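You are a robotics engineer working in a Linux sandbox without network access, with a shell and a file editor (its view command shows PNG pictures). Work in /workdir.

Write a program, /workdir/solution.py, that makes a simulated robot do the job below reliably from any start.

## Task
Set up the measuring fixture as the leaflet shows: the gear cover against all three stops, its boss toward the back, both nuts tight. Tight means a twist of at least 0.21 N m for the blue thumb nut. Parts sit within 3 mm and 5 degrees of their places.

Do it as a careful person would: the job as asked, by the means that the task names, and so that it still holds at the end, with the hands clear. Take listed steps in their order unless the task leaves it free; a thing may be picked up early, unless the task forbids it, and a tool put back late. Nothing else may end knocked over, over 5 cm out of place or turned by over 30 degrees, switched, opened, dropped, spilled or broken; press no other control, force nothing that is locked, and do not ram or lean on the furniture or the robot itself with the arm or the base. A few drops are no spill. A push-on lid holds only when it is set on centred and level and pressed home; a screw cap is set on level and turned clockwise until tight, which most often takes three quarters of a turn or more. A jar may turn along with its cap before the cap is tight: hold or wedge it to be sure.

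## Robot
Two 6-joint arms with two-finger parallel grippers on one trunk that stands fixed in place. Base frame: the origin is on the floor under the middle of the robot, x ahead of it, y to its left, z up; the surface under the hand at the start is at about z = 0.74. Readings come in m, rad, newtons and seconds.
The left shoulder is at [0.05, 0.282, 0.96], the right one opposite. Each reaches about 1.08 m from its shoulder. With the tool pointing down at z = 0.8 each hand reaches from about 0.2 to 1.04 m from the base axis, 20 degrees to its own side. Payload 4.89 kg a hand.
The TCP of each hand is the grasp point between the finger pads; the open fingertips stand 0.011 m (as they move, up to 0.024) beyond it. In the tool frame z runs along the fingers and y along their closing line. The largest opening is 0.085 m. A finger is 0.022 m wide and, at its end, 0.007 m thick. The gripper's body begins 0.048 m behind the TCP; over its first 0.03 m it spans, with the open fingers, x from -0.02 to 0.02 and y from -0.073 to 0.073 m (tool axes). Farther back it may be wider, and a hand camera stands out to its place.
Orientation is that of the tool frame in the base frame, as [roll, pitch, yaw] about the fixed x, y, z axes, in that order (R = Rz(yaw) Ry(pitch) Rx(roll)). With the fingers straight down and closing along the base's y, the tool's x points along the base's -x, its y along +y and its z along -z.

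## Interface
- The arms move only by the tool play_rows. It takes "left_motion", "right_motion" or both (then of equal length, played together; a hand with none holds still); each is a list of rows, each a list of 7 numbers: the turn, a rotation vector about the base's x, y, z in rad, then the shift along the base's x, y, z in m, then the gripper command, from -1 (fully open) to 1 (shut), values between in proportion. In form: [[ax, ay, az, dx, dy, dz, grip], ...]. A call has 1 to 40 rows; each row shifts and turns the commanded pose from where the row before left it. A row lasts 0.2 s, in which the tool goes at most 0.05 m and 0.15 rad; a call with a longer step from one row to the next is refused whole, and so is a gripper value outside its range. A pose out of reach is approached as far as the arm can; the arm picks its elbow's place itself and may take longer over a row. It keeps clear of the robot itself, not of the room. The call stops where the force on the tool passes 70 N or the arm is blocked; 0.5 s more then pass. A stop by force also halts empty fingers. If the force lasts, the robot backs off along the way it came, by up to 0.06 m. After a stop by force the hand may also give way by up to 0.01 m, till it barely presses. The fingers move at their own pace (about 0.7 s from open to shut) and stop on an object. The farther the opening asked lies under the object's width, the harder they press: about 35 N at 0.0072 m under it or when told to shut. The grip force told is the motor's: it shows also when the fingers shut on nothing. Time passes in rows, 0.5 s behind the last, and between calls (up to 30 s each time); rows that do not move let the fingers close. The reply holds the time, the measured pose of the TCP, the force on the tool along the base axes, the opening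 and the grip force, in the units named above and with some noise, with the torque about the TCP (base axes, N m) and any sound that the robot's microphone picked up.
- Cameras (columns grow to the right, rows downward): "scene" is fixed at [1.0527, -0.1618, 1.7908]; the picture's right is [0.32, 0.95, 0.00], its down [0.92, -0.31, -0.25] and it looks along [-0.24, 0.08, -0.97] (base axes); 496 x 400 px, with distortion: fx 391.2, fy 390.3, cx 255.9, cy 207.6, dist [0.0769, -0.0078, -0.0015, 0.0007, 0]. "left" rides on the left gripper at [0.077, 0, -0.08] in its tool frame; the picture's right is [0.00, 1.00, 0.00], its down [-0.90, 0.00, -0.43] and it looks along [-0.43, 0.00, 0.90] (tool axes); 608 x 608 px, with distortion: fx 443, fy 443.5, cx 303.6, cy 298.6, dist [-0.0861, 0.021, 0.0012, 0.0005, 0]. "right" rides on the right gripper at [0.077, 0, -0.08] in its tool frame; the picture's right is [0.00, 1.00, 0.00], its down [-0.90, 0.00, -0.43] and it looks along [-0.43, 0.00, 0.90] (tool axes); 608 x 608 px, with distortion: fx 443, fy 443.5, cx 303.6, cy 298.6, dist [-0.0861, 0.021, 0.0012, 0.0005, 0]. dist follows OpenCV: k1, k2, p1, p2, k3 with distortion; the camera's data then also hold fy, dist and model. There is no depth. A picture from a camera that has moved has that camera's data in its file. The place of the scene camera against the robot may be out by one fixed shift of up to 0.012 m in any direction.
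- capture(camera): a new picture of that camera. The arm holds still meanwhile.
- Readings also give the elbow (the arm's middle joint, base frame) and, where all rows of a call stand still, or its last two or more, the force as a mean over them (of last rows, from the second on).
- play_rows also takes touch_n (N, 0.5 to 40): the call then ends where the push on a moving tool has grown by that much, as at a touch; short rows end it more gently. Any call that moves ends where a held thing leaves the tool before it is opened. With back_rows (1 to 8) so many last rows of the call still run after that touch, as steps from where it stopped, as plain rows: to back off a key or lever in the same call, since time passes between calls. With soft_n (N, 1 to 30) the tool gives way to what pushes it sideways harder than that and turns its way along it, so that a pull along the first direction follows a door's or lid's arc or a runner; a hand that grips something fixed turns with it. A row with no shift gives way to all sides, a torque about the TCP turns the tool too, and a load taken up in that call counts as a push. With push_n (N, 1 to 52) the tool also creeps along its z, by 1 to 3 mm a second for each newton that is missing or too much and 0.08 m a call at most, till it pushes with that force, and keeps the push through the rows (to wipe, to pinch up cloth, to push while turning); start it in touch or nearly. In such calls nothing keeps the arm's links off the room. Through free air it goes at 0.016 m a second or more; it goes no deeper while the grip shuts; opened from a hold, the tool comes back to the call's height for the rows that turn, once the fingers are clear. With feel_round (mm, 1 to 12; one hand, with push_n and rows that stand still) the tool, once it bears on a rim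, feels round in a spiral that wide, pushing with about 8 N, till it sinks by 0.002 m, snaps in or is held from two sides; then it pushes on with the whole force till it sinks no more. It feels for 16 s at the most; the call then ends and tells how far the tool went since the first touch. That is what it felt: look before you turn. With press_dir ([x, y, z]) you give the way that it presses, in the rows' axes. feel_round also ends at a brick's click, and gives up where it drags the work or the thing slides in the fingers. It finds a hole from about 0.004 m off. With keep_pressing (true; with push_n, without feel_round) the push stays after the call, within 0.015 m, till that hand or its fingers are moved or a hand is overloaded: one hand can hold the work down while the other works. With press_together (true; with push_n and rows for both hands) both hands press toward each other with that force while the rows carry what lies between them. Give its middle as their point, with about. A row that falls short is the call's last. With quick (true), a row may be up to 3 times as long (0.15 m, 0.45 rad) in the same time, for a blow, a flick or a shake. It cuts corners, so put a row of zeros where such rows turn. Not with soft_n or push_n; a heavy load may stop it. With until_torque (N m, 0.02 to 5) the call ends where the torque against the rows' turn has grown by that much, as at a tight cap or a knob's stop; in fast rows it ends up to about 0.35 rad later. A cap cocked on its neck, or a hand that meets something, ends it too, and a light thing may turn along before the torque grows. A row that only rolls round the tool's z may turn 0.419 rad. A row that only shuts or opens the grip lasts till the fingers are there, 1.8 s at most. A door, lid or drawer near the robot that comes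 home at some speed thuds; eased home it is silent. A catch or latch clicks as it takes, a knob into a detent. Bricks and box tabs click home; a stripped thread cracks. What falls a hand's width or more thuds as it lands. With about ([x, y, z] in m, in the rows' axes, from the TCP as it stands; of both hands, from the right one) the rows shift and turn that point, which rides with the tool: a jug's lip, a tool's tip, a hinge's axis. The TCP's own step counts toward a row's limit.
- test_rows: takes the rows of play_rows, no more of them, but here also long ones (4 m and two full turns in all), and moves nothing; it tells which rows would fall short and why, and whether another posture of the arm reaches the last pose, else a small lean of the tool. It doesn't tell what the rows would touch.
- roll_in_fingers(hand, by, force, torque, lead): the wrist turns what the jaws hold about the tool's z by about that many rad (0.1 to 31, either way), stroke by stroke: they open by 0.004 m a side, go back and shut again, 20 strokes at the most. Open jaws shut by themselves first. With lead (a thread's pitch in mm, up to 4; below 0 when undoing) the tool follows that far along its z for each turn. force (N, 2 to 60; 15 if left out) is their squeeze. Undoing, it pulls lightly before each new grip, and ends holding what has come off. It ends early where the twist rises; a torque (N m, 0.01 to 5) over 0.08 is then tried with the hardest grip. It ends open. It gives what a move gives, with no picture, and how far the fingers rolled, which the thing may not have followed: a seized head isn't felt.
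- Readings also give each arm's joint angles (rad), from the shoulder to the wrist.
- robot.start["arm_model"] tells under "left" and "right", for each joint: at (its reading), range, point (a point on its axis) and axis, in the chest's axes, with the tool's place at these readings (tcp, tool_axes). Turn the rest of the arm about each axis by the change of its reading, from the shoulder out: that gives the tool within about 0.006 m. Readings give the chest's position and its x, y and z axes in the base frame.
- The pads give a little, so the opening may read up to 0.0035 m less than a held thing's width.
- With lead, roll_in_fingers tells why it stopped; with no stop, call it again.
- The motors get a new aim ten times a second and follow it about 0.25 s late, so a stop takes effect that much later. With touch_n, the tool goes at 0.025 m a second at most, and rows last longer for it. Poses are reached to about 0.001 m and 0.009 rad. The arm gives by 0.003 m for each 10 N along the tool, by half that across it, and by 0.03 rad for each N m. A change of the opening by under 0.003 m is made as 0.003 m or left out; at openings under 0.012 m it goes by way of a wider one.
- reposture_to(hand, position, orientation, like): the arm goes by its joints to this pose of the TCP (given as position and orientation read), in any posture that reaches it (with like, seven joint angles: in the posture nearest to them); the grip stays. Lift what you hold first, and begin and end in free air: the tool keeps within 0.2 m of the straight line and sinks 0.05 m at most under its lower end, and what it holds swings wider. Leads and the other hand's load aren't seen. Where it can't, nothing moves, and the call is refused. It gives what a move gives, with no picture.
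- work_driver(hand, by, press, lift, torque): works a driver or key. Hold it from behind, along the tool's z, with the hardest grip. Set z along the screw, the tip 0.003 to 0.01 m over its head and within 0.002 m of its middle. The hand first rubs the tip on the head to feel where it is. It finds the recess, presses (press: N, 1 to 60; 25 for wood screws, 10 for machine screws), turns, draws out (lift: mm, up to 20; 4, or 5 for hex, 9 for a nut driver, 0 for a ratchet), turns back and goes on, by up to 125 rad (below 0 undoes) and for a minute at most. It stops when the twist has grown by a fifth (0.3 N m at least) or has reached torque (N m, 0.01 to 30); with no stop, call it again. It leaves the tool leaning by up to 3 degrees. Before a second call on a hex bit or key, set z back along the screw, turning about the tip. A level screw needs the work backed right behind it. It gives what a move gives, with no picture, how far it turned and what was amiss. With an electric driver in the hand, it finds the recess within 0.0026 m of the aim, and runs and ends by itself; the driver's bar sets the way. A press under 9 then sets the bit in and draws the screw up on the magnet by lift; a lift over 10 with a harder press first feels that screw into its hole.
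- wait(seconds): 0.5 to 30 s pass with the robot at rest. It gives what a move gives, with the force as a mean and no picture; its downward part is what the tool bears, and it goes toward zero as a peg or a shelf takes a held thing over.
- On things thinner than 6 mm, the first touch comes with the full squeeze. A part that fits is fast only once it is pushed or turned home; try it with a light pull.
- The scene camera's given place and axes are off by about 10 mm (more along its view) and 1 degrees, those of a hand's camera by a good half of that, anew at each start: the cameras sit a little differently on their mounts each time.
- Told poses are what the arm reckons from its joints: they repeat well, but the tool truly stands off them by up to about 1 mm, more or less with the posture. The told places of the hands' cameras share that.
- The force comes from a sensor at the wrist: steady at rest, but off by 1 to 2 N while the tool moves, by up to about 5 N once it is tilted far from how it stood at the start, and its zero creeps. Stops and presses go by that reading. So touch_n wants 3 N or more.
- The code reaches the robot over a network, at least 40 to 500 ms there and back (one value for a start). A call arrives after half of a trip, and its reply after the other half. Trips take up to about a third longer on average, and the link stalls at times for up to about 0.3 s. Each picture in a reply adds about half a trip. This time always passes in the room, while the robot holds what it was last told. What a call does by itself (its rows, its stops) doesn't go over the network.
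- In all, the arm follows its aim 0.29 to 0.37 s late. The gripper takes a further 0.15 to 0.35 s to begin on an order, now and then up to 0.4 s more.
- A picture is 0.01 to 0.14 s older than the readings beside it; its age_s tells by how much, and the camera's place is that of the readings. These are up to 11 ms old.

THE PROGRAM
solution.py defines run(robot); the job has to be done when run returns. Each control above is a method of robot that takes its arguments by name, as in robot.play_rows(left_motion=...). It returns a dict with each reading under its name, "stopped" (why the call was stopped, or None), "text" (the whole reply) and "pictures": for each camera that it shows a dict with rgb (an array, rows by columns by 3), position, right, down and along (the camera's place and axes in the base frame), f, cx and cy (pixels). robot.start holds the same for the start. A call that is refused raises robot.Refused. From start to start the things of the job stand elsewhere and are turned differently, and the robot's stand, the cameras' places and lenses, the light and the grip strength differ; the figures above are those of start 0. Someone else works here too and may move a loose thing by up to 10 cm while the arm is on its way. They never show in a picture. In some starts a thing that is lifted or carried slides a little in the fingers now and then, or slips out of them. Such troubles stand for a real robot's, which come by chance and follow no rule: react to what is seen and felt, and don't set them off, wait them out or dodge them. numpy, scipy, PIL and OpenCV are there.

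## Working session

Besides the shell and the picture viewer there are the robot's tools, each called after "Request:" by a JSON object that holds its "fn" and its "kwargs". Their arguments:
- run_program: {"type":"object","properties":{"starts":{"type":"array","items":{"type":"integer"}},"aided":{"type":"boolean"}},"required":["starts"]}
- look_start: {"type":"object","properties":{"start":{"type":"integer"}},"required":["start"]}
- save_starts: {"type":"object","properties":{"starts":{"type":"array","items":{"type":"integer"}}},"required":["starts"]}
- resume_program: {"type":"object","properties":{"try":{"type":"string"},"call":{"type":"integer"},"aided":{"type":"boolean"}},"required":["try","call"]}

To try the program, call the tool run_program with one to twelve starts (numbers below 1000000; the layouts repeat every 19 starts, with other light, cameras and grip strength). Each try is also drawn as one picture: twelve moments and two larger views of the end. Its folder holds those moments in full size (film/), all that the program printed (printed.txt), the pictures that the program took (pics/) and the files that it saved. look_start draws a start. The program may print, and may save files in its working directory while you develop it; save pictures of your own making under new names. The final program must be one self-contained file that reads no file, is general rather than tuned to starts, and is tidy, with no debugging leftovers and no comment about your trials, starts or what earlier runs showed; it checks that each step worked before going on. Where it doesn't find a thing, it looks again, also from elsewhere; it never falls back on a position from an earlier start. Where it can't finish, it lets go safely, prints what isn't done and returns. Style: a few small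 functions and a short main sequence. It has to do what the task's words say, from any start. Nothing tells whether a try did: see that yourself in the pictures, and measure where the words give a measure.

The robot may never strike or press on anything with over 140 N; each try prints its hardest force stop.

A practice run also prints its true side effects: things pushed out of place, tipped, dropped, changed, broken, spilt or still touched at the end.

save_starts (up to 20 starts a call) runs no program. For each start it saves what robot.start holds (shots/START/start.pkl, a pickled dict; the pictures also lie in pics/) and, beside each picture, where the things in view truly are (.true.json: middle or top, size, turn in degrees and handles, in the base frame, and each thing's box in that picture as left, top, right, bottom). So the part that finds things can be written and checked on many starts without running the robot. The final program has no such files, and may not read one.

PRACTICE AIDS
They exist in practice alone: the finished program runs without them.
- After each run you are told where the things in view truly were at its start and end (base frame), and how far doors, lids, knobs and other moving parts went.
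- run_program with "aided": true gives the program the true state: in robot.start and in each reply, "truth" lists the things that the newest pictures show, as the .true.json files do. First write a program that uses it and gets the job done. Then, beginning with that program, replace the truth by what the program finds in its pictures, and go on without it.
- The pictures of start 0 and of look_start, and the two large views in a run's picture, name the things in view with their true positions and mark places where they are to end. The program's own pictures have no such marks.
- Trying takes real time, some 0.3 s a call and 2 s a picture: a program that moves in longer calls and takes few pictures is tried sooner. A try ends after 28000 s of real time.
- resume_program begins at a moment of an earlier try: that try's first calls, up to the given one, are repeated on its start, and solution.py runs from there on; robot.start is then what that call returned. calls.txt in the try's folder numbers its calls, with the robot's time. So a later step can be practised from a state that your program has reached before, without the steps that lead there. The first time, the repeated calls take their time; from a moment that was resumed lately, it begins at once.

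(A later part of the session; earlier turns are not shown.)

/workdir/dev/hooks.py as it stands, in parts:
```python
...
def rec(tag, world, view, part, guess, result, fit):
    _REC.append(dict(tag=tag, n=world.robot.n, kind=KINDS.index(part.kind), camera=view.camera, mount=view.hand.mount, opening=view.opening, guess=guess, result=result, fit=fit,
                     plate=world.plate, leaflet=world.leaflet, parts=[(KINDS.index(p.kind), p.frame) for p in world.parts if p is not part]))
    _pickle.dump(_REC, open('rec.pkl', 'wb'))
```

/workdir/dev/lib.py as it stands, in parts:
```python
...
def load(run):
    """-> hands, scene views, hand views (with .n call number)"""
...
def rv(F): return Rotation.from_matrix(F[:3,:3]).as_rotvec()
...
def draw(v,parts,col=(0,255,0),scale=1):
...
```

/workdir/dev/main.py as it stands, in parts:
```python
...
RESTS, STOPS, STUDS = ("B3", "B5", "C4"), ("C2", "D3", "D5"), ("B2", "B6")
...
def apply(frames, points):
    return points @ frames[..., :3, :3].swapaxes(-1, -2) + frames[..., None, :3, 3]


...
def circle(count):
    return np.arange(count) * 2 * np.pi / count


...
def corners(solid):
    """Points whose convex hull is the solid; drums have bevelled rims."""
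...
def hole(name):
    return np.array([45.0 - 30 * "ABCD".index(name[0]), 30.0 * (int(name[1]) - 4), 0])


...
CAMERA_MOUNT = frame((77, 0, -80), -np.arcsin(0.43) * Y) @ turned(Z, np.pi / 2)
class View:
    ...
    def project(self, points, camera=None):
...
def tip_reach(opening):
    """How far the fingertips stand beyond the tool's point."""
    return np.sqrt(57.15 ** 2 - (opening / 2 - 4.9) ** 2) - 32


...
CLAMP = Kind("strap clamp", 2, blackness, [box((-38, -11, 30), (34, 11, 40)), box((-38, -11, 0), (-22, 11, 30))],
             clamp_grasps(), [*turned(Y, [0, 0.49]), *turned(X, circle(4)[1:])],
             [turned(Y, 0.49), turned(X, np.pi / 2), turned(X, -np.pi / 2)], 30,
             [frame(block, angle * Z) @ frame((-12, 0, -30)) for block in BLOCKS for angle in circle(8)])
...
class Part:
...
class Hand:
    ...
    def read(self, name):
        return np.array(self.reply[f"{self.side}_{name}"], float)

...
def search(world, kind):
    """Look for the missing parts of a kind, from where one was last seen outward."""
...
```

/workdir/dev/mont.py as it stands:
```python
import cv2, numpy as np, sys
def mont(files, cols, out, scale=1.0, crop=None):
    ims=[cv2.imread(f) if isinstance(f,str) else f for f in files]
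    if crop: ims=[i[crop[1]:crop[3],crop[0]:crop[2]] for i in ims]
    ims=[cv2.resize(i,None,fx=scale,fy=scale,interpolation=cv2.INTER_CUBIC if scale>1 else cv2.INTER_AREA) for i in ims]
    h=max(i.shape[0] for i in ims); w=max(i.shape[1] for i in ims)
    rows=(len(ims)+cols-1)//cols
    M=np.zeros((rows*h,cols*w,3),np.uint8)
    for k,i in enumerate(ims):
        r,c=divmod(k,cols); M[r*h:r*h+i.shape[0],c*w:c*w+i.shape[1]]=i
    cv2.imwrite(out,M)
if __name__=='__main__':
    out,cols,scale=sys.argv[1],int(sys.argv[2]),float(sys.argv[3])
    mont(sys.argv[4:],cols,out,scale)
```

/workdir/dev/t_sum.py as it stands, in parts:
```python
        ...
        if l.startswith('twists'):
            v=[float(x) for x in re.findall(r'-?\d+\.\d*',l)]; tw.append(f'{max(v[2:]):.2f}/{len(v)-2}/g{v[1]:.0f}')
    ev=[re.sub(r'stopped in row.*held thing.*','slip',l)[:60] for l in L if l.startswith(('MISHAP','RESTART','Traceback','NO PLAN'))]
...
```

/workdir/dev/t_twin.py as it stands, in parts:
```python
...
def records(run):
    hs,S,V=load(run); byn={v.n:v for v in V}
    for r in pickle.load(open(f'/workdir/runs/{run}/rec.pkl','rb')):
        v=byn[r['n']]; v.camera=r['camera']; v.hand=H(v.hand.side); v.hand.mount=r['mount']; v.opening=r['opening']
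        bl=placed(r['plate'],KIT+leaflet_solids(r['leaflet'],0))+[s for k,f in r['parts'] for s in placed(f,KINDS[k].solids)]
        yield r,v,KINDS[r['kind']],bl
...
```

View /workdir/runs/014_start29/film.png

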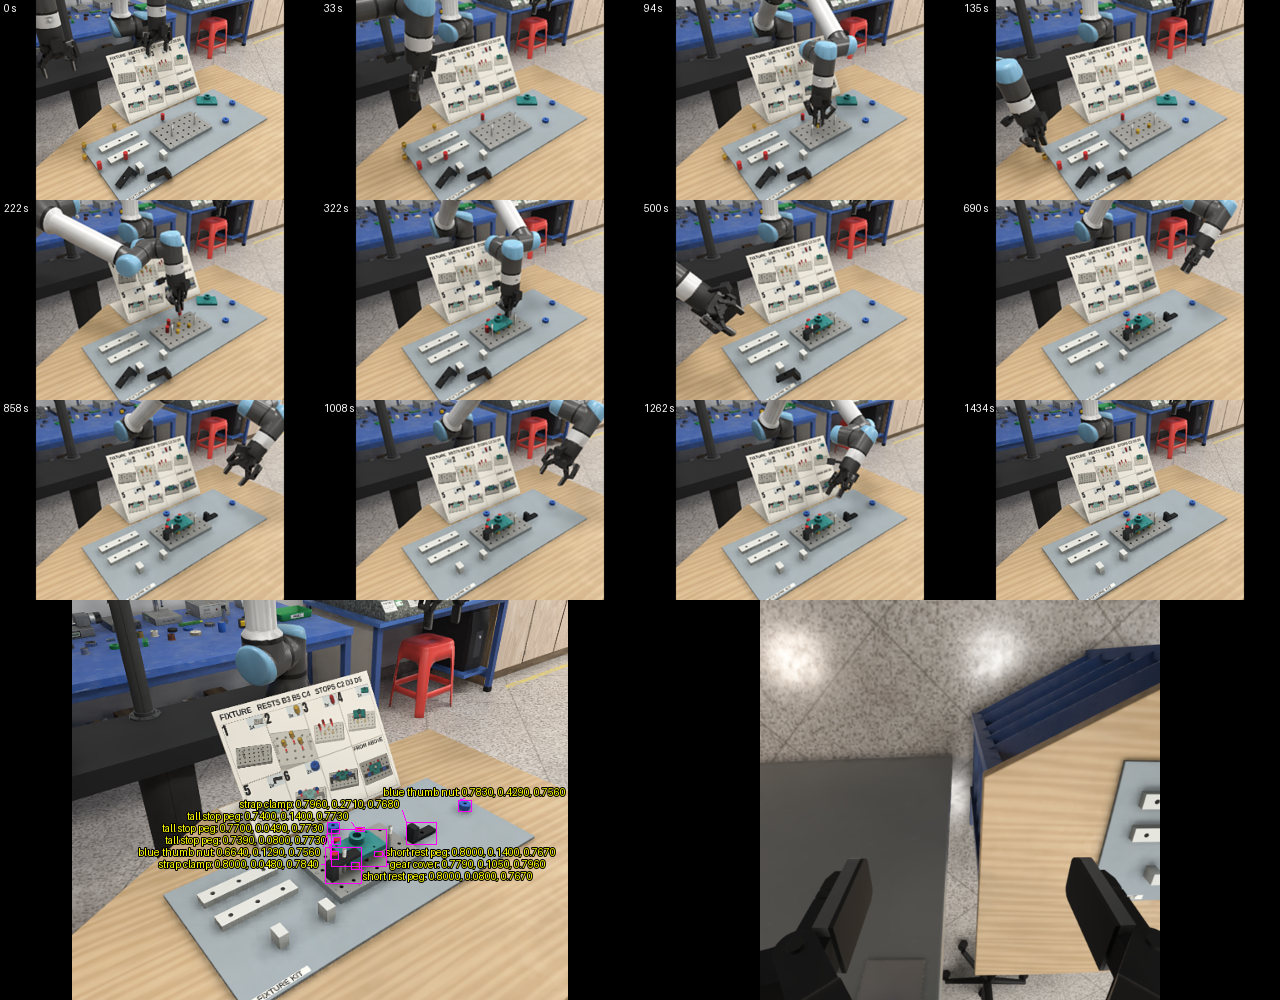

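```bash
cd /workdir; grep -v "^#" runs/014_start32/trace.txt | awk '/^gaps/{c++} c>=2' | cut -c1-120 | head -75
```

```text
gaps [-1.94 -0.79 -0.78]
PLAN strap clamp right 5.2 22 36 [ 0.02  0.01 -1.  ] [ 15.06 -59.99   0.  ]
check strap clamp 0.9 1 [-0.31  0.28 -0.13] [0.03 0.16 0.28]
held strap clamp 0.56 [ 0.69  0.32 11.46] [-0.2  18.27  1.63]
held strap clamp 0.73 [-1.9  -0.05 -5.57] [ -0.09 -11.77  -0.87]
held strap clamp 0.59 [-0.    0.04 -0.16] [ 0.01  0.1  -0.02]
lowered 23.6
felt [-0.77  3.41  9.81]
held strap clamp 0.46 [-2.88  0.02  1.22] [-0.01 -8.2  -0.27]
held strap clamp 0.42 [ 0.    0.03 -0.08] [ 0.01  0.09 -0.01]
lowered 16.7
felt [ 0.42 -4.51 -1.91]
check strap clamp 0.13 1 [-0.55 -1.   -0.02] [ 0.02 -0.04  1.91]
MISHAP a strap clamp is not where it was
found strap clamp [ 13.6  -72.18  24.54] [-0.    0.59  0.81] 0.68 3 11.0
PLAN gear cover right 4.1 32 46 [ 0.24 -0.07 -0.97] [-70.2  209.93 -16.  ]
check gear cover 0.88 1 [ 0.57  0.54 -0.07] [ 0.    0.06 -0.24]
held gear cover 0.9 [-0.01  0.7   0.2 ] [-0.07  0.24  0.16]
lowered 0.3
check gear cover 0.92 1 [ 0.87 -0.31 -0.13] [-0.25  0.18 -0.09]
PLAN strap clamp right 4.9 22 36 [-0.01 -0.44 -0.9 ] [ 15.06 -59.99   0.  ]
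check strap clamp 0.0 1 [ 0.01 -0.06  0.  ] [0.   0.   0.02]
MISHAP a strap clamp is not where it was
found strap clamp [  17.96 -168.82    4.05] [-0.  0. -1.] 0.98 2 0.0
PLAN strap clamp right 9.6 22 36 [ 0.25 -0.02 -0.97] [ 15.06 -59.99   0.  ]
check strap clamp 0.87 1 [ 0.76  0.25 -0.12] [-0.09 -0.07  0.13]
held strap clamp 0.81 [0.7  0.56 0.26] [ 0.06 -0.45 -0.06]
lowered -0.2
check strap clamp 0.64 1 [-0.06 -0.32 -0.17] [ 0.11 -0.06  0.94]
PLAN strap clamp right 54.2 16 46 [ 0.69  0.32 -0.65] [ 118.3  -339.89   -5.  ]
check strap clamp 0.84 1 [-0.03  0.11 -0.06] [-0.08 -0.23 -0.06]
held strap clamp 0.7 [-2.67  0.72  3.77] [ 0.03  2.4  -0.87]
lowered -0.5
check strap clamp 0.63 1 [-1.   -2.26 -0.17] [-0.1  -0.05 -0.84]
PLAN strap clamp right 25.0 72 85 [-0.01 -0.57 -0.82] [  87.23 -247.92  -16.  ]
check strap clamp 0.94 1 [ 1.22 -2.89  0.11] [ 0.04 -0.05  0.04]
held strap clamp 0.94 [ 0.08  0.52 -0.05] [ 0.01 -0.14 -0.05]
lowered -1.1
check strap clamp 0.82 1 [-0.75  1.01 -0.1 ] [ 0.03 -0.02  0.31]
PLAN strap clamp right 4.2 22 36 [ 0.17  0.   -0.98] [14.94 60.01  0.  ]
check strap clamp 0.97 1 [ 0.58  0.9  -0.1 ] [0.02 0.17 0.04]
held strap clamp 0.87 [0.06 0.62 0.73] [ 0.02  0.56 -0.02]
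lowered 0.2
check strap clamp 0.92 1 [ 0.39 -0.61 -0.15] [-0.09  0.06  0.62]
PLAN thumb nut left 3.7 28 42 [ 0.17 -0.03 -0.98] [14.94 60.01 47.5 ]
check thumb nut 0.82 1 [ 0.36 -1.11  0.07] [ 0.   -0.    0.05]
held thumb nut 0.85 [-0.06 -0.21  0.02] [ 0.    0.02 -0.01]
lowered 0.3
check thumb nut 0.89 1 [0.19 0.1  0.05] [-0.    0.    0.42]
PLAN thumb nut left 3.7 28 42 [ 0.17 -0.01 -0.98] [ 15.06 -59.99  47.5 ]
check thumb nut 0.82 1 [ 0.92 -1.16  0.06] [ 0.01 -0.   -0.1 ]
held thumb nut 0.86 [ 0.15 -0.15  0.02] [ 0.  0. -0.]
lowered 0.1
check thumb nut 0.82 1 [ 0.22 -0.07  0.04] [0.01 0.   0.04]
check thumb nut 0.87 2 [-0.25  0.08  0.35] [-0.29  0.05 -0.11]
check thumb nut 0.84 2 [-0.21 -0.16  0.13] [ 0.21 -0.06 -0.48]
check strap clamp 0.9 2 [ 0.82 -0.32 -0.6 ] [-1.84 -0.21 -0.53]
check strap clamp 0.93 2 [ 0.45  0.43 -0.52] [ 0.37 -0.27 -0.24]
check stop peg 0.98 2 [ 0.16  0.12 -0.08] [ 0.25  1.03 -0.18]
check stop peg 0.99 2 [ 0.25  0.15 -0.19] [0.28 1.31 0.06]
check stop peg 0.97 2 [-0.41  1.16 -0.25] [-1.77  0.06 -0.35]
check rest peg 0.96 1 [ 0.14  0.19 -0.11] [ 0.05  0.11 -0.01]
check rest peg 0.95 2 [ 0.1  -0.07 -0.4 ] [ 0.67 -0.06  0.04]
check rest peg 0.92 2 [ 0.05 -0.16 -0.47] [ 0.02 -0.1  -0.03]
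PLAN thumb nut left 2.9 28 42 [ 0.15 -0.09 -0.98] [-10.26 279.99 -16.  ]
check thumb nut 0.82 1 [-0.03  0.06  0.02] [-0.    0.01 -0.  ]
MISHAP stopped in row 3 (left hand): the held thing left the tool; the commanded pose is now the measured one
PLAN thumb nut left 3.6 28 42 [ 0.  0. -1.] [-10.26 279.99 -16.  ]
check thumb nut 0.88 1 [0.08 0.28 0.01] [-0.01  0.   -0.14]
held thumb nut 0.9 [-0.33 -0.16  6.22] [0.   1.25 0.04]
lowered 1.0
check thumb nut 0.81 1 [0.97 0.2  0.05] [-0.01  0.   -0.2 ]
PLAN strap clamp left 4.1 22 52 [ 0.01 -0.34 -0.94] [-112.65  319.89  -26.35]
check strap clamp 0.87 1 [-0.21 -0.2  -0.04] [0.01 0.01 0.27]
held strap clamp 0.9 [-0.2  -0.23  0.34] [-0.01  0.12  0.06]
```

View /workdir/runs/014_start32/film.png

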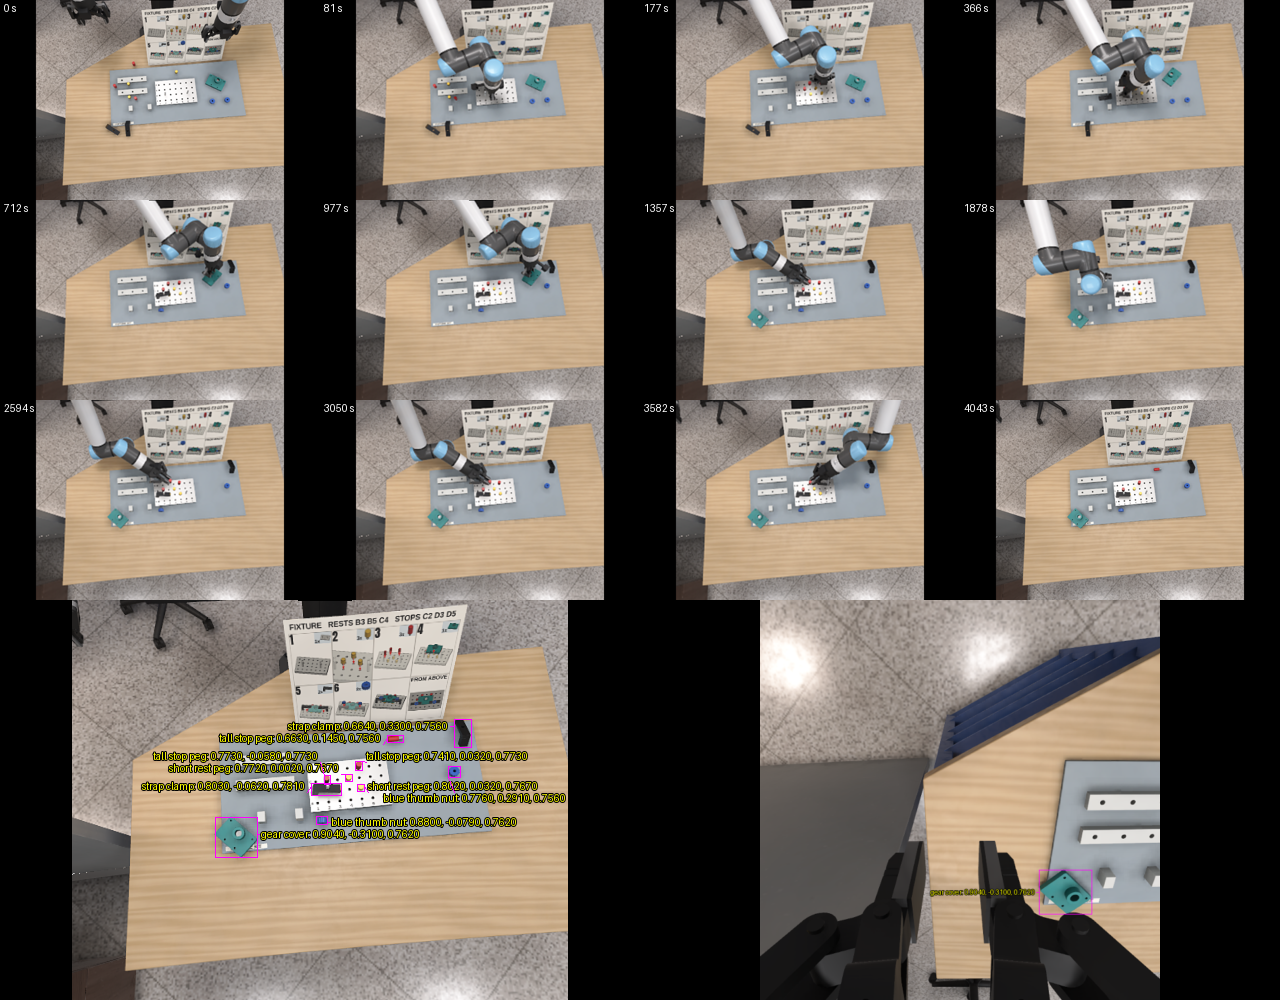

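```bash
cd /workdir; grep -v "^#" runs/014_start32/trace.txt | awk '/^gaps/{c++} c>=2' | cut -c1-120 | sed -n '76,190p' | grep -v "^held\|^check gear cover 0.[89]" | head -70; echo; grep -n "F \[" runs/014_start32/trace.txt | python3 -c "
import sys,re
for l in sys.stdin:
    F=[float(x) for x in re.search(r'F \[(.*?)\]',l)[1].split(',')]
    if max(abs(F[0]),abs(F[1]))>7 or abs(F[2])>16: print(l[:170].rstrip())
" | head -20
```

```text
lowered -0.3
check strap clamp 0.93 1 [-0.53 -0.65 -0.17] [ 0.04 -0.06 -0.01]
PLAN strap clamp right 4.3 22 52 [ 0.   -0.03 -1.  ] [  83.72 -256.41  -16.  ]
check strap clamp 0.54 1 [ 0.12 -0.72 -0.07] [ 0.02 -0.03 -0.33]
MISHAP stopped in row 6 (right hand): the held thing left the tool; the commanded pose is now the measured one
PLAN gear cover left 4.1 32 46 [-0.07  0.25 -0.97] [-3.  -2.5 18. ]
check gear cover 0.66 1 [-0.34 -0.92 -0.19] [-0.24 -0.17 -0.11]
lowered 13.4
lowered 12.6
lowered 12.6
MISHAP the gear cover does not go into its place
found gear cover [-69.58 206.69  -2.69] [0. 0. 1.] 0.81 2 -0.7
PLAN gear cover right 4.2 32 46 [ 0.18  0.19 -0.97] [-3.  -2.5 18. ]
lowered 12.6
lowered 11.3
lowered 11.2
MISHAP the gear cover does not go into its place
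found gear cover [-71.42 207.65  -1.12] [-0.  0.  1.] 0.87 2 0.9
PLAN gear cover left 4.4 32 46 [ 0.05 -0.25 -0.97] [-3.  -2.5 18. ]
lowered 8.8
lowered 8.6
MISHAP the gear cover does not go into its place
found gear cover [-69.6  206.51  -2.29] [0. 0. 1.] 0.85 2 -0.3
PLAN gear cover left 4.8 32 46 [-0.08  0.25 -0.97] [-3.  -2.5 18. ]
lowered 8.3
lowered 13.6
lowered 14.0
MISHAP the gear cover does not go into its place
found gear cover [-70.23 205.84  -2.07] [0. 0. 1.] 0.88 2 -0.1
PLAN gear cover left 4.2 32 46 [-0.02  0.26 -0.97] [-3.  -2.5 18. ]
lowered 14.8
lowered 13.8
lowered 12.8
MISHAP the gear cover does not go into its place
found gear cover [-72.92 204.9   -1.43] [0. 0. 1.] 0.83 2 0.6
PLAN gear cover left 4.8 32 46 [ 0.04 -0.5  -0.87] [-3.  -2.5 18. ]
lowered 13.2
lowered 11.7
lowered 12.2
MISHAP the gear cover does not go into its place
found gear cover [-72.44 202.88  -1.48] [0. 0. 1.] 0.91 2 0.5
PLAN gear cover right 5.5 32 46 [ 0.17  0.2  -0.97] [-3.  -2.5 18. ]
lowered 12.1
lowered 11.5
MISHAP the gear cover does not go into its place
found gear cover [-72.17 204.87  -1.93] [0. 0. 1.] 0.87 2 0.0
PLAN gear cover right 4.4 32 46 [-0.14  0.22 -0.97] [-3.  -2.5 18. ]
lowered 13.9
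lowered 11.2
lowered 6.7
MISHAP the gear cover does not go into its place
found gear cover [-73.   201.25  -1.5 ] [0. 0. 1.] 0.81 2 0.5
PLAN gear cover left 4.3 32 46 [ 0.12  0.23 -0.97] [-3.  -2.5 18. ]
lowered 14.7
lowered 13.4
lowered 12.5
MISHAP the gear cover does not go into its place
found gear cover [-72.17 200.19  -1.75] [0. 0. 1.] 0.9 2 0.2
PLAN gear cover left 3.9 32 46 [ 0.19 -0.18 -0.97] [-3.  -2.5 18. ]
lowered 5.5
lowered 4.8
check gear cover 0.53 1 [-1.54  0.77  0.  ] [-0.04  0.05 -2.65]
RESTART no gear cover could be brought to the rests
check stop peg 0.04 2 [-0.12 -1.76 -0.1 ] [ 0.1  -0.1  -0.02]
RESTART a stop peg is not where it was
found thumb nut [ 94.99 -89.18  -1.41] [ 1.   -0.06 -0.  ] 0.92 2 1.0
found stop peg [-12.06 -67.99  14.88] [ 0. -0.  1.] 0.82 2 -12.1
found strap clamp [ 18.05 -68.7   20.6 ] [ 0. -0. -1.] 0.66 2 0.6
PLAN gear cover left 4.1 32 46 [ 0.14  0.22 -0.97] [-80.19 199.93 -16.  ]
check gear cover 0.46 1 [0.05 0.81 0.06] [-0.02  0.    2.52]
```

```bash
cd /workdir/dev; cat t_twin.py | head -30; cat t_pics.py; cat t_plan.py
```

```text
from lib import *
import main
def records(run):
    hs,S,V=load(run); byn={v.n:v for v in V}
    for r in pickle.load(open(f'/workdir/runs/{run}/rec.pkl','rb')):
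        v=byn[r['n']]; v.camera=r['camera']; v.hand=H(v.hand.side); v.hand.mount=r['mount']; v.opening=r['opening']
        bl=placed(r['plate'],KIT+leaflet_solids(r['leaflet'],0))+[s for k,f in r['parts'] for s in placed(f,KINDS[k].solids)]
        yield r,v,KINDS[r['kind']],bl
if __name__=='__main__':
  for k in (1,2,3,5,7,9,10,12,13,14,17,18):
    out=[]
    for r,v,kind,bl in records(f'012_start{k}'):
        if r['tag']=='check' and kind.mark and r['fit']>.45 and len(out)<24:
            a,b=(mark_shown(kind,w,[v],bl) for w in (r['result'],r['result']@kind.twin))
            out.append(f"{kind.name[0]}{'|' if abs(r['result'][2,2])>.9 else '-'}{a:.1f}/{b:.1f}")
    print(k,' '.join(out))
from lib import *
# t_pics.py run pattern -> pictures taken just before trace lines matching pattern
run,pat=sys.argv[1:3]; hs,S,V=load(run); byn={v.n:v for v in V}; last=None; tiles=[]
for l in open(f'/workdir/runs/{run}/trace.txt'):
    m=re.match(r'#(\d+) capture',l)
    if m: last=int(m[1])
    elif re.match(pat,l) and last in byn:
        im=byn[last].rgb[...,::-1].astype(np.uint8).copy()
        if len(sys.argv)>3: x0,y0,x1,y1=map(int,sys.argv[3].split(',')); im=im[y0:y1,x0:x1].copy()
        cv2.putText(im,f'{last} '+l[:34],(3,14),0,.45,(0,255,0),1); tiles.append(im)
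mont(tiles[:20],5,'a.png',min(1,300/tiles[0].shape[1]))
from t_dry import *
W=pickle.load(open('worlds.pkl','rb'))
PLACES=PEG_PLACES+[COVER_PLACE]+CLAMP_PLACES+NUT_PLACES
def mk(i):
    w=World(Fake(i)); w.plate,w.leaflet,P=W[i]; w.doubt=0; w.parts=[Part(KINDS[k],F) for k,F in P]; return w
tilt=lambda F: round(np.degrees(np.arccos(np.clip(-F[2,2],-1,1))))
def fill(w,place):
    out=''
    for _ in range(5):
        p=next_move(w,place.kind,w.plate@place.frame)
        if not p or not np.isfinite(p.cost): return out+f' [NO {place.kind.name}]'
        out+=' .' if p.cost<6 else f" {p.part.kind.name[:4]}:{p.hand.side[0]}{p.cost:.0f}({tilt(p.part.frame@p.hold)}>{tilt(p.goal@p.grasp.frame)})"
        p.part.frame=p.goal
        if is_at(w,p.part,place): p.part.place=place; return out
    return out+' [LOOP]'
if __name__=='__main__':
  for i in map(int,sys.argv[1:]) if len(sys.argv)>1 else sorted(W):
    w=mk(i); t=time.time(); out=''.join(fill(w,p) for p in PLACES)
    for n in w.parts:
        if n.kind is NUT and n.place:
            h,s=plan_stroke(w,n,w.plate@frame(n.place.frame[:3,3]*(1,1,0))); out+=f' | {h.side[0]}{len(s)}/{tilt(s[0])}'
    print(i,f'{time.time()-t:.0f}s',out,flush=True)
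```

```bash
cd /workdir/dev; cat > t_held.py <<'E'
from t_twin import *
run=sys.argv[1]; lo,hi=int(sys.argv[2]),int(sys.argv[3]); tiles=[]
for r,v,kind,bl in records(run):
    if kind is CLAMP and lo<=r['n']<=hi and (len(sys.argv)<5 or r['tag']==sys.argv[4]):
        im=draw(v,[Part(kind,r['result'])])
        for name in STUDS:
            for z in (0,60):
                q=v.project(apply(r['plate'],(hole(name)+z*Z)[None]))[0]; cv2.circle(im,tuple(q.round().astype(int)),3,(0,0,255),-1)
        q=v.project(apply(r['result'],np.array([[0,0,40.]])))[0]; cv2.circle(im,tuple(q.round().astype(int)),3,(0,255,255),-1)
        im=im[130:608,104:504].copy()
        cv2.putText(im,f"{r['n']} {r['tag']} {r['fit']:.2f}",(3,14),0,.5,(0,255,0),1); tiles.append(im)
mont(tiles[:10],5,'a.png',0.9)
E
grep -n "^PLAN strap" -A22 ../runs/014_start29/trace.txt | sed -n '14,42p' | cut -c1-190; python3 t_held.py 014_start29 175 215
```

```text
216-#151 t=362.0 r 1  p [800.4  21.9 815.3] F [-1.0, -0.7, 0.9] [0.03, -0.15, -0.03] w 29.6  
217-#152 t=363.9 r 4  p [800.1  21.9 860.1] F [-0.8, -0.3, 0.3] [0.01, -0.13, -0.03] w 29.6  
218-#153 capture right
219-check strap clamp 0.73 1 [ 0.3   0.66 -0.  ] [-0.01  0.01  0.2 ]
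220:PLAN strap clamp right 7.4 22 36 [ 0.43  0.72 -0.54] [14.91 60.02  0.  ]
221-#154 t=366.4 r 1  p [800.   21.8 860.1] F [-0.6, -0.4, 0.4] [0.03, -0.11, -0.03] w 35.5  
222-#155 t=374.2 r 33  p [ 928.5 -103.1  834.6] F [-1.5, 0.4, -0.5] [0.03, -0.16, -0.22] w 35.5  
223-#156 capture right
224-check strap clamp 0.78 1 [-0.58  0.73 -0.03] [0.04 0.03 0.42]
225-#157 t=378.2 r 11 {'touch_n': 6} p [ 925.6 -102.   788.5] F [-0.7, 0.5, -0.5] [-0.01, -0.11, -0.09] w 35.5  
226-#158 t=380.0 r 1  p [ 925.5 -102.   788.5] F [0.4, 1.3, 0.5] [0.06, -0.09, -0.07] w 21.9  
227-#159 t=384.2 r 15  p [798.9 188.  859.8] F [-1.4, 0.5, -1.0] [-0.15, -0.19, -0.07] w 21.9  
228-#160 capture right
229-held strap clamp 0.95 [-5.36 -0.27 -2.57] [-0.    0.29 -0.42]
230-#161 t=387.9 r 15 {'touch_n': 6} p [800.4 193.4 840.2] F [-1.4, -0.2, -1.5] [-0.02, -0.2, -0.11] w 21.9 stopped in row 9 (right hand): the force on the tool changed by as much as was ask
231-lowered 28.0
232-#162 t=393.2 r 3 {'push_n': 10, 'feel_round': 4, 'press_dir': [0, 0, -1]} p [800.7 190.5 823.2] F [-2.0, 0.1, 0.7] [-0.14, -0.24, -0.09] w 21.9 stopped in row 3 (right hand): it sank and
233-felt [ 0.73 -3.18 10.98]
234-#163 t=395.1 r 4 {'touch_n': 10} p [800.8 189.8 821.2] F [-1.2, 0.4, -1.7] [-0.09, -0.17, -0.05] w 21.9 stopped in row 4 (right hand): the force on the tool changed by as much as was ask
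235-#164 t=396.5 r 1  p [801.1 190.3 860.6] F [0.0, 0.7, -2.2] [-0.11, -0.02, -0.01] w 21.9  
236-#165 t=398.8 r 6  p [800.  194.3 860.8] F [-0.8, -0.1, -1.2] [-0.04, -0.12, -0.05] w 21.9  
237-#166 capture right
238-held strap clamp 0.38 [ 3.28 -0.03  5.88] [  0.01 -14.39   0.11]
239-#167 t=401.5 r 3  p [800.5 184.4 860. ] F [-1.6, 0.6, -1.6] [-0.1, -0.2, -0.18] w 21.9  
240-#168 capture right
241-held strap clamp 0.76 [ 2.75 -0.05 -3.93] [  0.01 -14.41  -0.02]
242-#169 t=406.3 r 14  p [ 926.3 -101.8  833.5] F [-0.9, 0.4, -1.6] [-0.07, -0.08, -0.13] w 21.9  
--
258:PLAN strap clamp right 10.0 22 36 [ 0.42  0.74 -0.53] [14.91 60.02  0.  ]
```

View /workdir/dev/a.png

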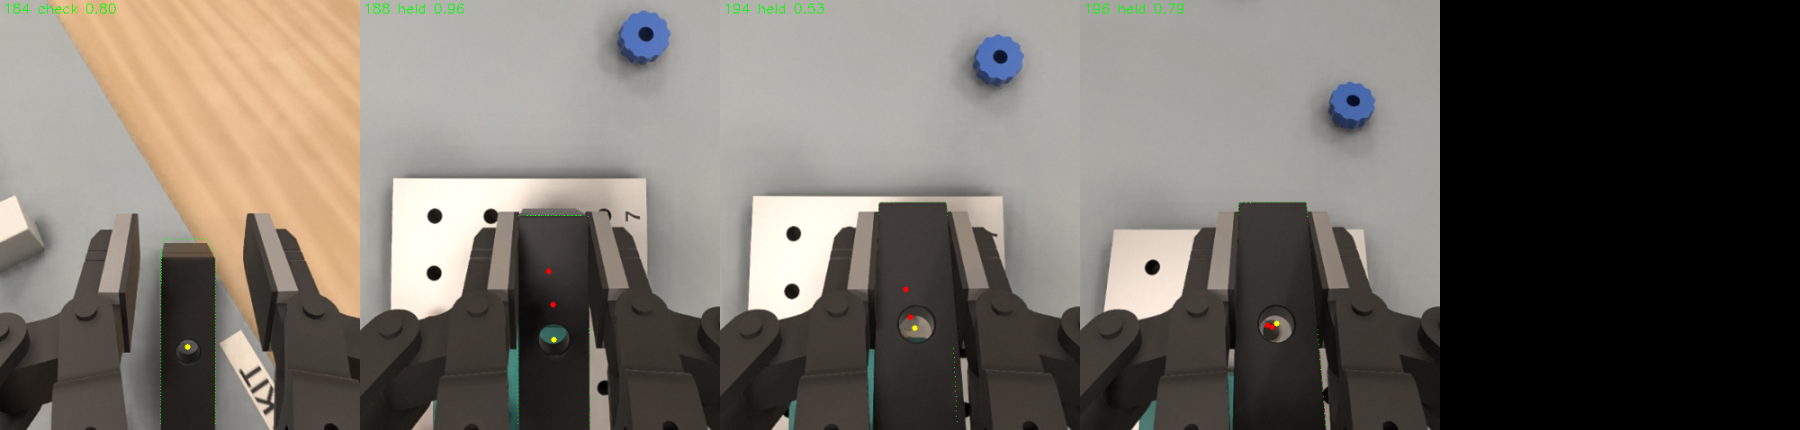

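```bash
cd /workdir/dev; cat > t_clamp.py <<'E'
from lib import *
rows=[]
for pat in sys.argv[1:]:
  for d in sorted(glob.glob(f'/workdir/runs/{pat}_start*'),key=lambda d:int(d.split('start')[1])):
    if not os.path.exists(d+'/rec.pkl'): continue
    R={r['n']:r for r in pickle.load(open(d+'/rec.pkl','rb')) if r['tag']=='held'}
    L=open(d+'/trace.txt').read().splitlines(); cur=None; last=None
    for l in L:
        m=re.match(r'#(\d+) capture',l)
        if m: last=int(m[1])
        if l.startswith('PLAN'):
            cur=None
            v=[float(x) for x in re.findall(r'-?\d+\.\d*',l)]
            if 'strap' in l and abs(v[-3]-15)<1 and abs(abs(v[-2])-60)<1: cur=dict(run=d[14:].replace('_start','/'),y=v[-2],ev=[]); rows.append(cur)
        elif cur is not None:
            if l.startswith('held') and last in R:
                r=R[last]; T=r['camera']@inv(CAMERA_MOUNT@r['mount']); G=inv(r['guess'])@T; e=inv(r['guess'])@r['result']
                if 'g' not in cur:
                    tip=apply(G,np.array([[0,0,tip_reach(22)]]))[0]
                    cur['g']=(round(np.degrees(np.arctan2(G[0,2],-G[2,2]))),'N' if G[0,0]>0 else 'H',round(tip[0]),round(tip[2]))
                h=apply(e,np.array([[0,0,30.]]))[0]
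                cur['ev'].append(f"h{r['fit']:.2f}({h[0]:.1f},{h[1]:.1f},{h[2]-30:.1f},{np.degrees(rv(e)[1]):.0f})")
            elif l.startswith('lowered'): cur['ev'].append('L'+l[8:])
            elif l.startswith('felt'):
                v=[float(x) for x in re.findall(r'-?\d+\.\d*',l)]; s=-np.sign(cur['y']); cur['ev'].append(f'F({s*v[1]:.1f},{-s*v[0]:.1f},{v[2]:.0f})')
            elif l.startswith('MISHAP'): cur['ev'].append('X')
for c in sorted([c for c in rows if 'g' in c],key=lambda c:(c['g'][1],c['g'][0])): print(c['run'],c['g'],' '.join(c['ev'])[:120])
E
python3 t_clamp.py 012 013 014
```

```text
012/10 (-30, 'H', -30, 25) h0.95(2.3,-0.2,-1.2,-0) L27.361164081405377 F(2.2,-0.4,-2)
013/11 (-30, 'H', -29, 25) h0.80(1.2,0.5,-0.8,-0) L1.7
014/29 (-30, 'H', -29, 25) h0.95(5.9,-0.1,-0.6,0) L28.0 F(3.2,0.7,11) h0.38(-5.7,-0.0,4.2,-14) h0.76(1.5,-0.0,10.9,-14) X
014/29 (-30, 'H', -30, 25) h0.96(3.5,-0.4,-1.3,-4) L28.4 F(2.7,0.9,8) h0.53(-3.0,0.0,7.9,-15) h0.79(1.1,0.3,8.3,-13) X
014/29 (-30, 'H', -29, 25) h0.86(0.9,-0.7,-0.5,-0) L29.0 F(1.8,-0.0,15) h0.55(-2.6,0.3,6.0,-18) h0.89(0.6,0.2,7.3,-14) X
014/29 (-30, 'H', -29, 25) h0.89(1.5,-0.1,-0.9,-0) L29.1 F(2.2,0.0,13) h0.43(-4.4,-0.2,-4.2,-1) L5.2 F(-10.9,-3.3,-0) X
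014/30 (-30, 'H', -29, 25) h0.98(3.0,0.1,-0.0,-1) L30.2 F(0.1,-0.1,19) h0.90(-4.7,-0.1,9.3,-18) h0.98(0.1,0.0,0.2,0) L9.0 F(-0.8,-0.5,-0)
013/3 (-20, 'H', -28, 25) h0.84(0.3,-0.6,-0.3,0) L-0.2
013/3 (-10, 'H', -27, 24) h0.71(0.5,-0.7,-0.3,0) X
013/3 (0, 'H', -25, 24) h0.35(0.5,-0.6,0.0,-0) L0.2
013/4 (0, 'H', -25, 24) h0.48(-0.3,0.3,-0.1,-0) L10.0 F(0.3,0.8,0)
012/1 (10, 'H', -23, 24) h0.73(0.5,0.0,-0.2,0) L0.22254067367418884
012/7 (10, 'H', -23, 24) h0.74(-0.5,1.0,-0.5,0) L0.5070522710607293
012/9 (10, 'H', -23, 24) h0.77(0.3,0.7,-0.1,0) L9.505895011114944 F(0.5,0.1,-1)
012/10 (10, 'H', -23, 24) h0.42(0.2,-0.3,-0.0,-0) L0.8907296465430363
012/12 (10, 'H', -23, 24) h0.75(0.7,0.5,-0.2,1) L0.5123577384356395
012/13 (10, 'H', -23, 24) h0.76(2.4,-0.4,0.3,0) L0.6370789049127552
013/1 (10, 'H', -23, 24) h0.79(2.3,0.2,-4.4,2) L8.1 F(1.2,0.2,-2)
013/4 (10, 'H', -23, 24) h0.74(-0.0,-0.5,-0.2,0) L0.3
013/5 (10, 'H', -23, 24) h0.74(0.1,0.3,-0.2,0) L0.4
013/6 (10, 'H', -23, 24) h0.78(-0.3,0.1,-0.2,0) L-0.3
013/12 (10, 'H', -23, 24) h0.72(0.2,0.5,-0.4,1) L0.5
013/15 (10, 'H', -23, 24) h0.38(-0.6,-0.1,-0.2,-0) L2.0
013/18 (10, 'H', -23, 24) h0.38(-1.2,0.3,-0.4,-0) L3.4
014/19 (10, 'H', -23, 24) h0.46(0.3,-1.0,-0.0,-0) L1.2
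014/20 (10, 'H', -23, 24) h0.80(2.8,0.3,-3.6,-2) L6.9 F(2.1,-0.2,-4)
014/28 (10, 'H', -23, 24) h0.76(0.3,-0.7,-0.3,0) L0.5
014/29 (10, 'H', -23, 24) h0.34(0.1,-0.3,0.0,-0) L1.7
012/2 (20, 'H', -22, 25) h0.68(0.5,0.4,-0.2,1) L0.6388959125118845
013/2 (20, 'H', -22, 25) h0.69(0.0,0.4,-0.1,-0) L0.6
013/5 (20, 'H', -22, 25) h0.32(-0.7,-0.0,-0.3,-0) L12.4 F(-0.9,0.6,2)
014/21 (20, 'H', -22, 25) h0.69(-0.5,0.1,-0.7,1) L1.0
014/26 (20, 'H', -22, 25) h0.54(1.8,0.2,-5.6,14) h0.48(0.2,-0.1,-0.0,-0) L23.9 F(5.2,0.0,17) h0.41(1.0,-0.1,0.8,-0) L21.4 F(-0.3,3.4,1) X
012/13 (30, 'H', -20, 25) h0.40(0.6,-0.7,0.3,0) L29.3710442476945 F(-0.8,0.6,1)
014/32 (30, 'H', -21, 25) h0.56(2.7,-0.1,-18.1,18) h0.73(-1.2,0.5,12.2,-12) h0.59(-0.1,0.0,0.1,0) L23.6 F(3.4,0.8,10) h0.46(3.6,0.2,5.3,-8) h0.42(
012/12 (40, 'H', -19, 26) h0.42(-0.2,0.2,-0.2,-0) L0.1691581313474444
014/26 (50, 'H', -18, 27) h0.81(0.3,0.7,-0.2,-1) L0.0
014/32 (50, 'H', -18, 27) h0.81(-0.2,0.6,-0.5,-0) L-0.2
012/14 (-30, 'N', -29, 25) h0.63(-0.1,-1.0,-0.1,0) L9.771554438860676 F(-0.5,0.9,-0)
014/26 (-20, 'N', -28, 25) h0.68(0.4,-0.5,-0.4,0) L0.4
013/6 (-10, 'N', -27, 24) h0.92(0.1,0.6,-0.2,0) L29.0 F(0.4,0.7,-1)
013/15 (-10, 'N', -27, 24) h0.82(-0.2,0.1,-0.4,-1) L-0.3
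013/16 (-10, 'N', -27, 24) h0.89(-0.6,-0.5,-2.5,5) L-0.6
013/16 (-10, 'N', -27, 24) h0.88(0.3,-0.6,-2.4,4) L-0.8
013/18 (-10, 'N', -27, 24) h0.89(0.0,-0.2,-4.0,3) L9.4 F(0.0,-1.4,-1)
014/19 (-10, 'N', -27, 24) h0.87(0.5,0.8,-2.3,-0) L9.0 F(-0.3,-0.1,-1)
014/27 (-10, 'N', -27, 24) h0.92(-0.5,-1.1,-0.1,-0) L29.1 F(0.2,-0.9,7) h0.87(-1.4,-0.1,0.2,-1) L28.1 F(-0.6,-0.8,-1)
014/32 (-10, 'N', -27, 24) h0.87(-0.0,-0.6,-0.5,-1) L0.2
014/33 (-10, 'N', -27, 24) h0.87(-0.1,-0.2,-0.4,-0) L-0.3
013/11 (0, 'N', -25, 24) h0.91(0.0,-0.1,-0.5,-0) L0.1
014/30 (0, 'N', -25, 24) h0.90(-0.2,0.0,-0.5,-0) L0.2
012/7 (10, 'N', -23, 24) h0.90(0.4,0.2,0.1,0) L-0.6548343197844133
012/9 (10, 'N', -23, 24) h0.88(0.3,0.0,-0.3,-0) L9.530474529979983 F(0.9,-0.6,0)
012/14 (10, 'N', -23, 24) h0.89(-0.0,-0.8,-0.4,-0) L0.11879064354673119
013/17 (10, 'N', -23, 24) h0.91(-0.2,-0.5,-0.1,0) L-0.6
014/27 (10, 'N', -23, 24) h0.92(1.8,-1.2,-2.9,2) L8.1 F(0.5,-1.5,-1)
014/28 (10, 'N', -23, 24) h0.90(0.4,0.2,-0.3,-0) L0.1
014/31 (10, 'N', -23, 24) h0.90(-0.7,-0.2,-0.3,-0) L9.4 F(0.3,0.6,-1)
014/33 (10, 'N', -23, 24) h0.88(0.5,-0.3,0.1,0) L-0.9
014/36 (10, 'N', -23, 24) h0.90(0.4,-0.1,-0.2,-0) L-0.7
012/1 (30, 'N', -21, 25) h0.95(0.4,-0.3,-4.1,4) L-0.3587780601868644
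012/2 (30, 'N', -3, 35) h0.98(-0.1,0.3,-0.7,-0) L-0.2652408402648234
013/1 (30, 'N', -20, 25) h0.86(0.2,-0.2,-0.4,0) L9.3 F(-0.4,0.9,-0)
013/2 (30, 'N', -3, 36) h0.98(1.0,0.3,-0.1,0) L-0.3
014/20 (30, 'N', -20, 25) h0.86(0.1,-0.2,-0.1,0) L-0.4
014/21 (30, 'N', -3, 36) h0.95(-0.0,0.4,-0.7,-0) L9.6 F(0.3,0.3,-1)
014/31 (30, 'N', -21, 25) h0.91(-0.3,-0.0,-0.6,0) L0.1 X
013/17 (60, 'N', -17, 28) h0.89(-0.1,-0.2,-0.8,-0) L-0.3
014/36 (60, 'N', -17, 28) h0.93(-0.4,0.0,-1.1,-0) L-0.2
012/12 (70, 'N', -17, 30) h0.98(5.1,0.2,-4.2,4) X
013/12 (70, 'N', -17, 30) h0.66(-0.1,-0.1,-0.6,0) L31.9 F(-3.9,1.2,7) h0.94(6.0,0.0,2.4,-6) L0.7
014/31 (70, 'N', -17, 30) h0.55(6.0,0.3,-4.6,2) X
```

```bash
cd /workdir/dev; cat > t_set.py <<'E'
from t_twin import *
out=[]
for pat in sys.argv[1:]:
  for d in sorted(glob.glob(f'/workdir/runs/{pat}_start*'),key=lambda d:int(d.split('start')[1])):
    run=os.path.basename(d); prev=None
    try:
      for r,v,kind,bl in records(run):
        if run=='014_start32' and r['n']>330: break
        if kind is CLAMP and r['tag']=='held':
            v.rgb=v.rgb.astype(np.uint8); v.grey=None; v.last=None; v.P=None
            out.append(dict(run=run,n=r['n'],view=v,guess=r['guess'],result=r['result'],fit=r['fit'],plate=r['plate'],blockers=bl,first=prev=='check'))
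        prev=r['tag']
    except Exception as e: print(run,e)
pickle.dump(out,open('held.pkl','wb')); print(len(out))
E
python3 t_set.py 012 013 014; cat > t_hv.py <<'E'
from lib import *
D=pickle.load(open('held.pkl','rb'))
for d in D: d['view'].rgb=d['view'].rgb.astype(np.float32); d['view'].grey=d['view'].rgb.mean(2)
def tile(d,wheres,label=''):
    v=d['view']; im=(255*(v.rgb[...,::-1]/255)**0.6).astype(np.uint8).copy()
    for w,c in zip(wheres,((0,255,0),(0,0,255))):
        for s in CLAMP.body:
            for q in v.project(apply(w,corners(s))): cv2.circle(im,tuple(q.round().astype(int)),2,c,-1)
        for q in v.project(apply(w,np.array([(5*np.cos(a),5*np.sin(a),40) for a in circle(10)]))): cv2.circle(im,tuple(q.round().astype(int)),1,c,-1)
    im=im[168:608,164:444].copy(); cv2.putText(im,f"{d['run'][1:].replace('_start','/')} {d['n']} {label}",(3,14),0,.5,(0,0,255),1); return im
if __name__=='__main__':
    sel=[d for d in D if d['first'] and (d['fit']<.6 or d['run'] in ('014_start29','014_start30'))]
    print(len(sel)); mont([tile(d,[d['guess']],f"{d['fit']:.2f}") for d in sel[-14:]],7,'a.png',1)
E
python3 t_hv.py
```

```text
135
20
```

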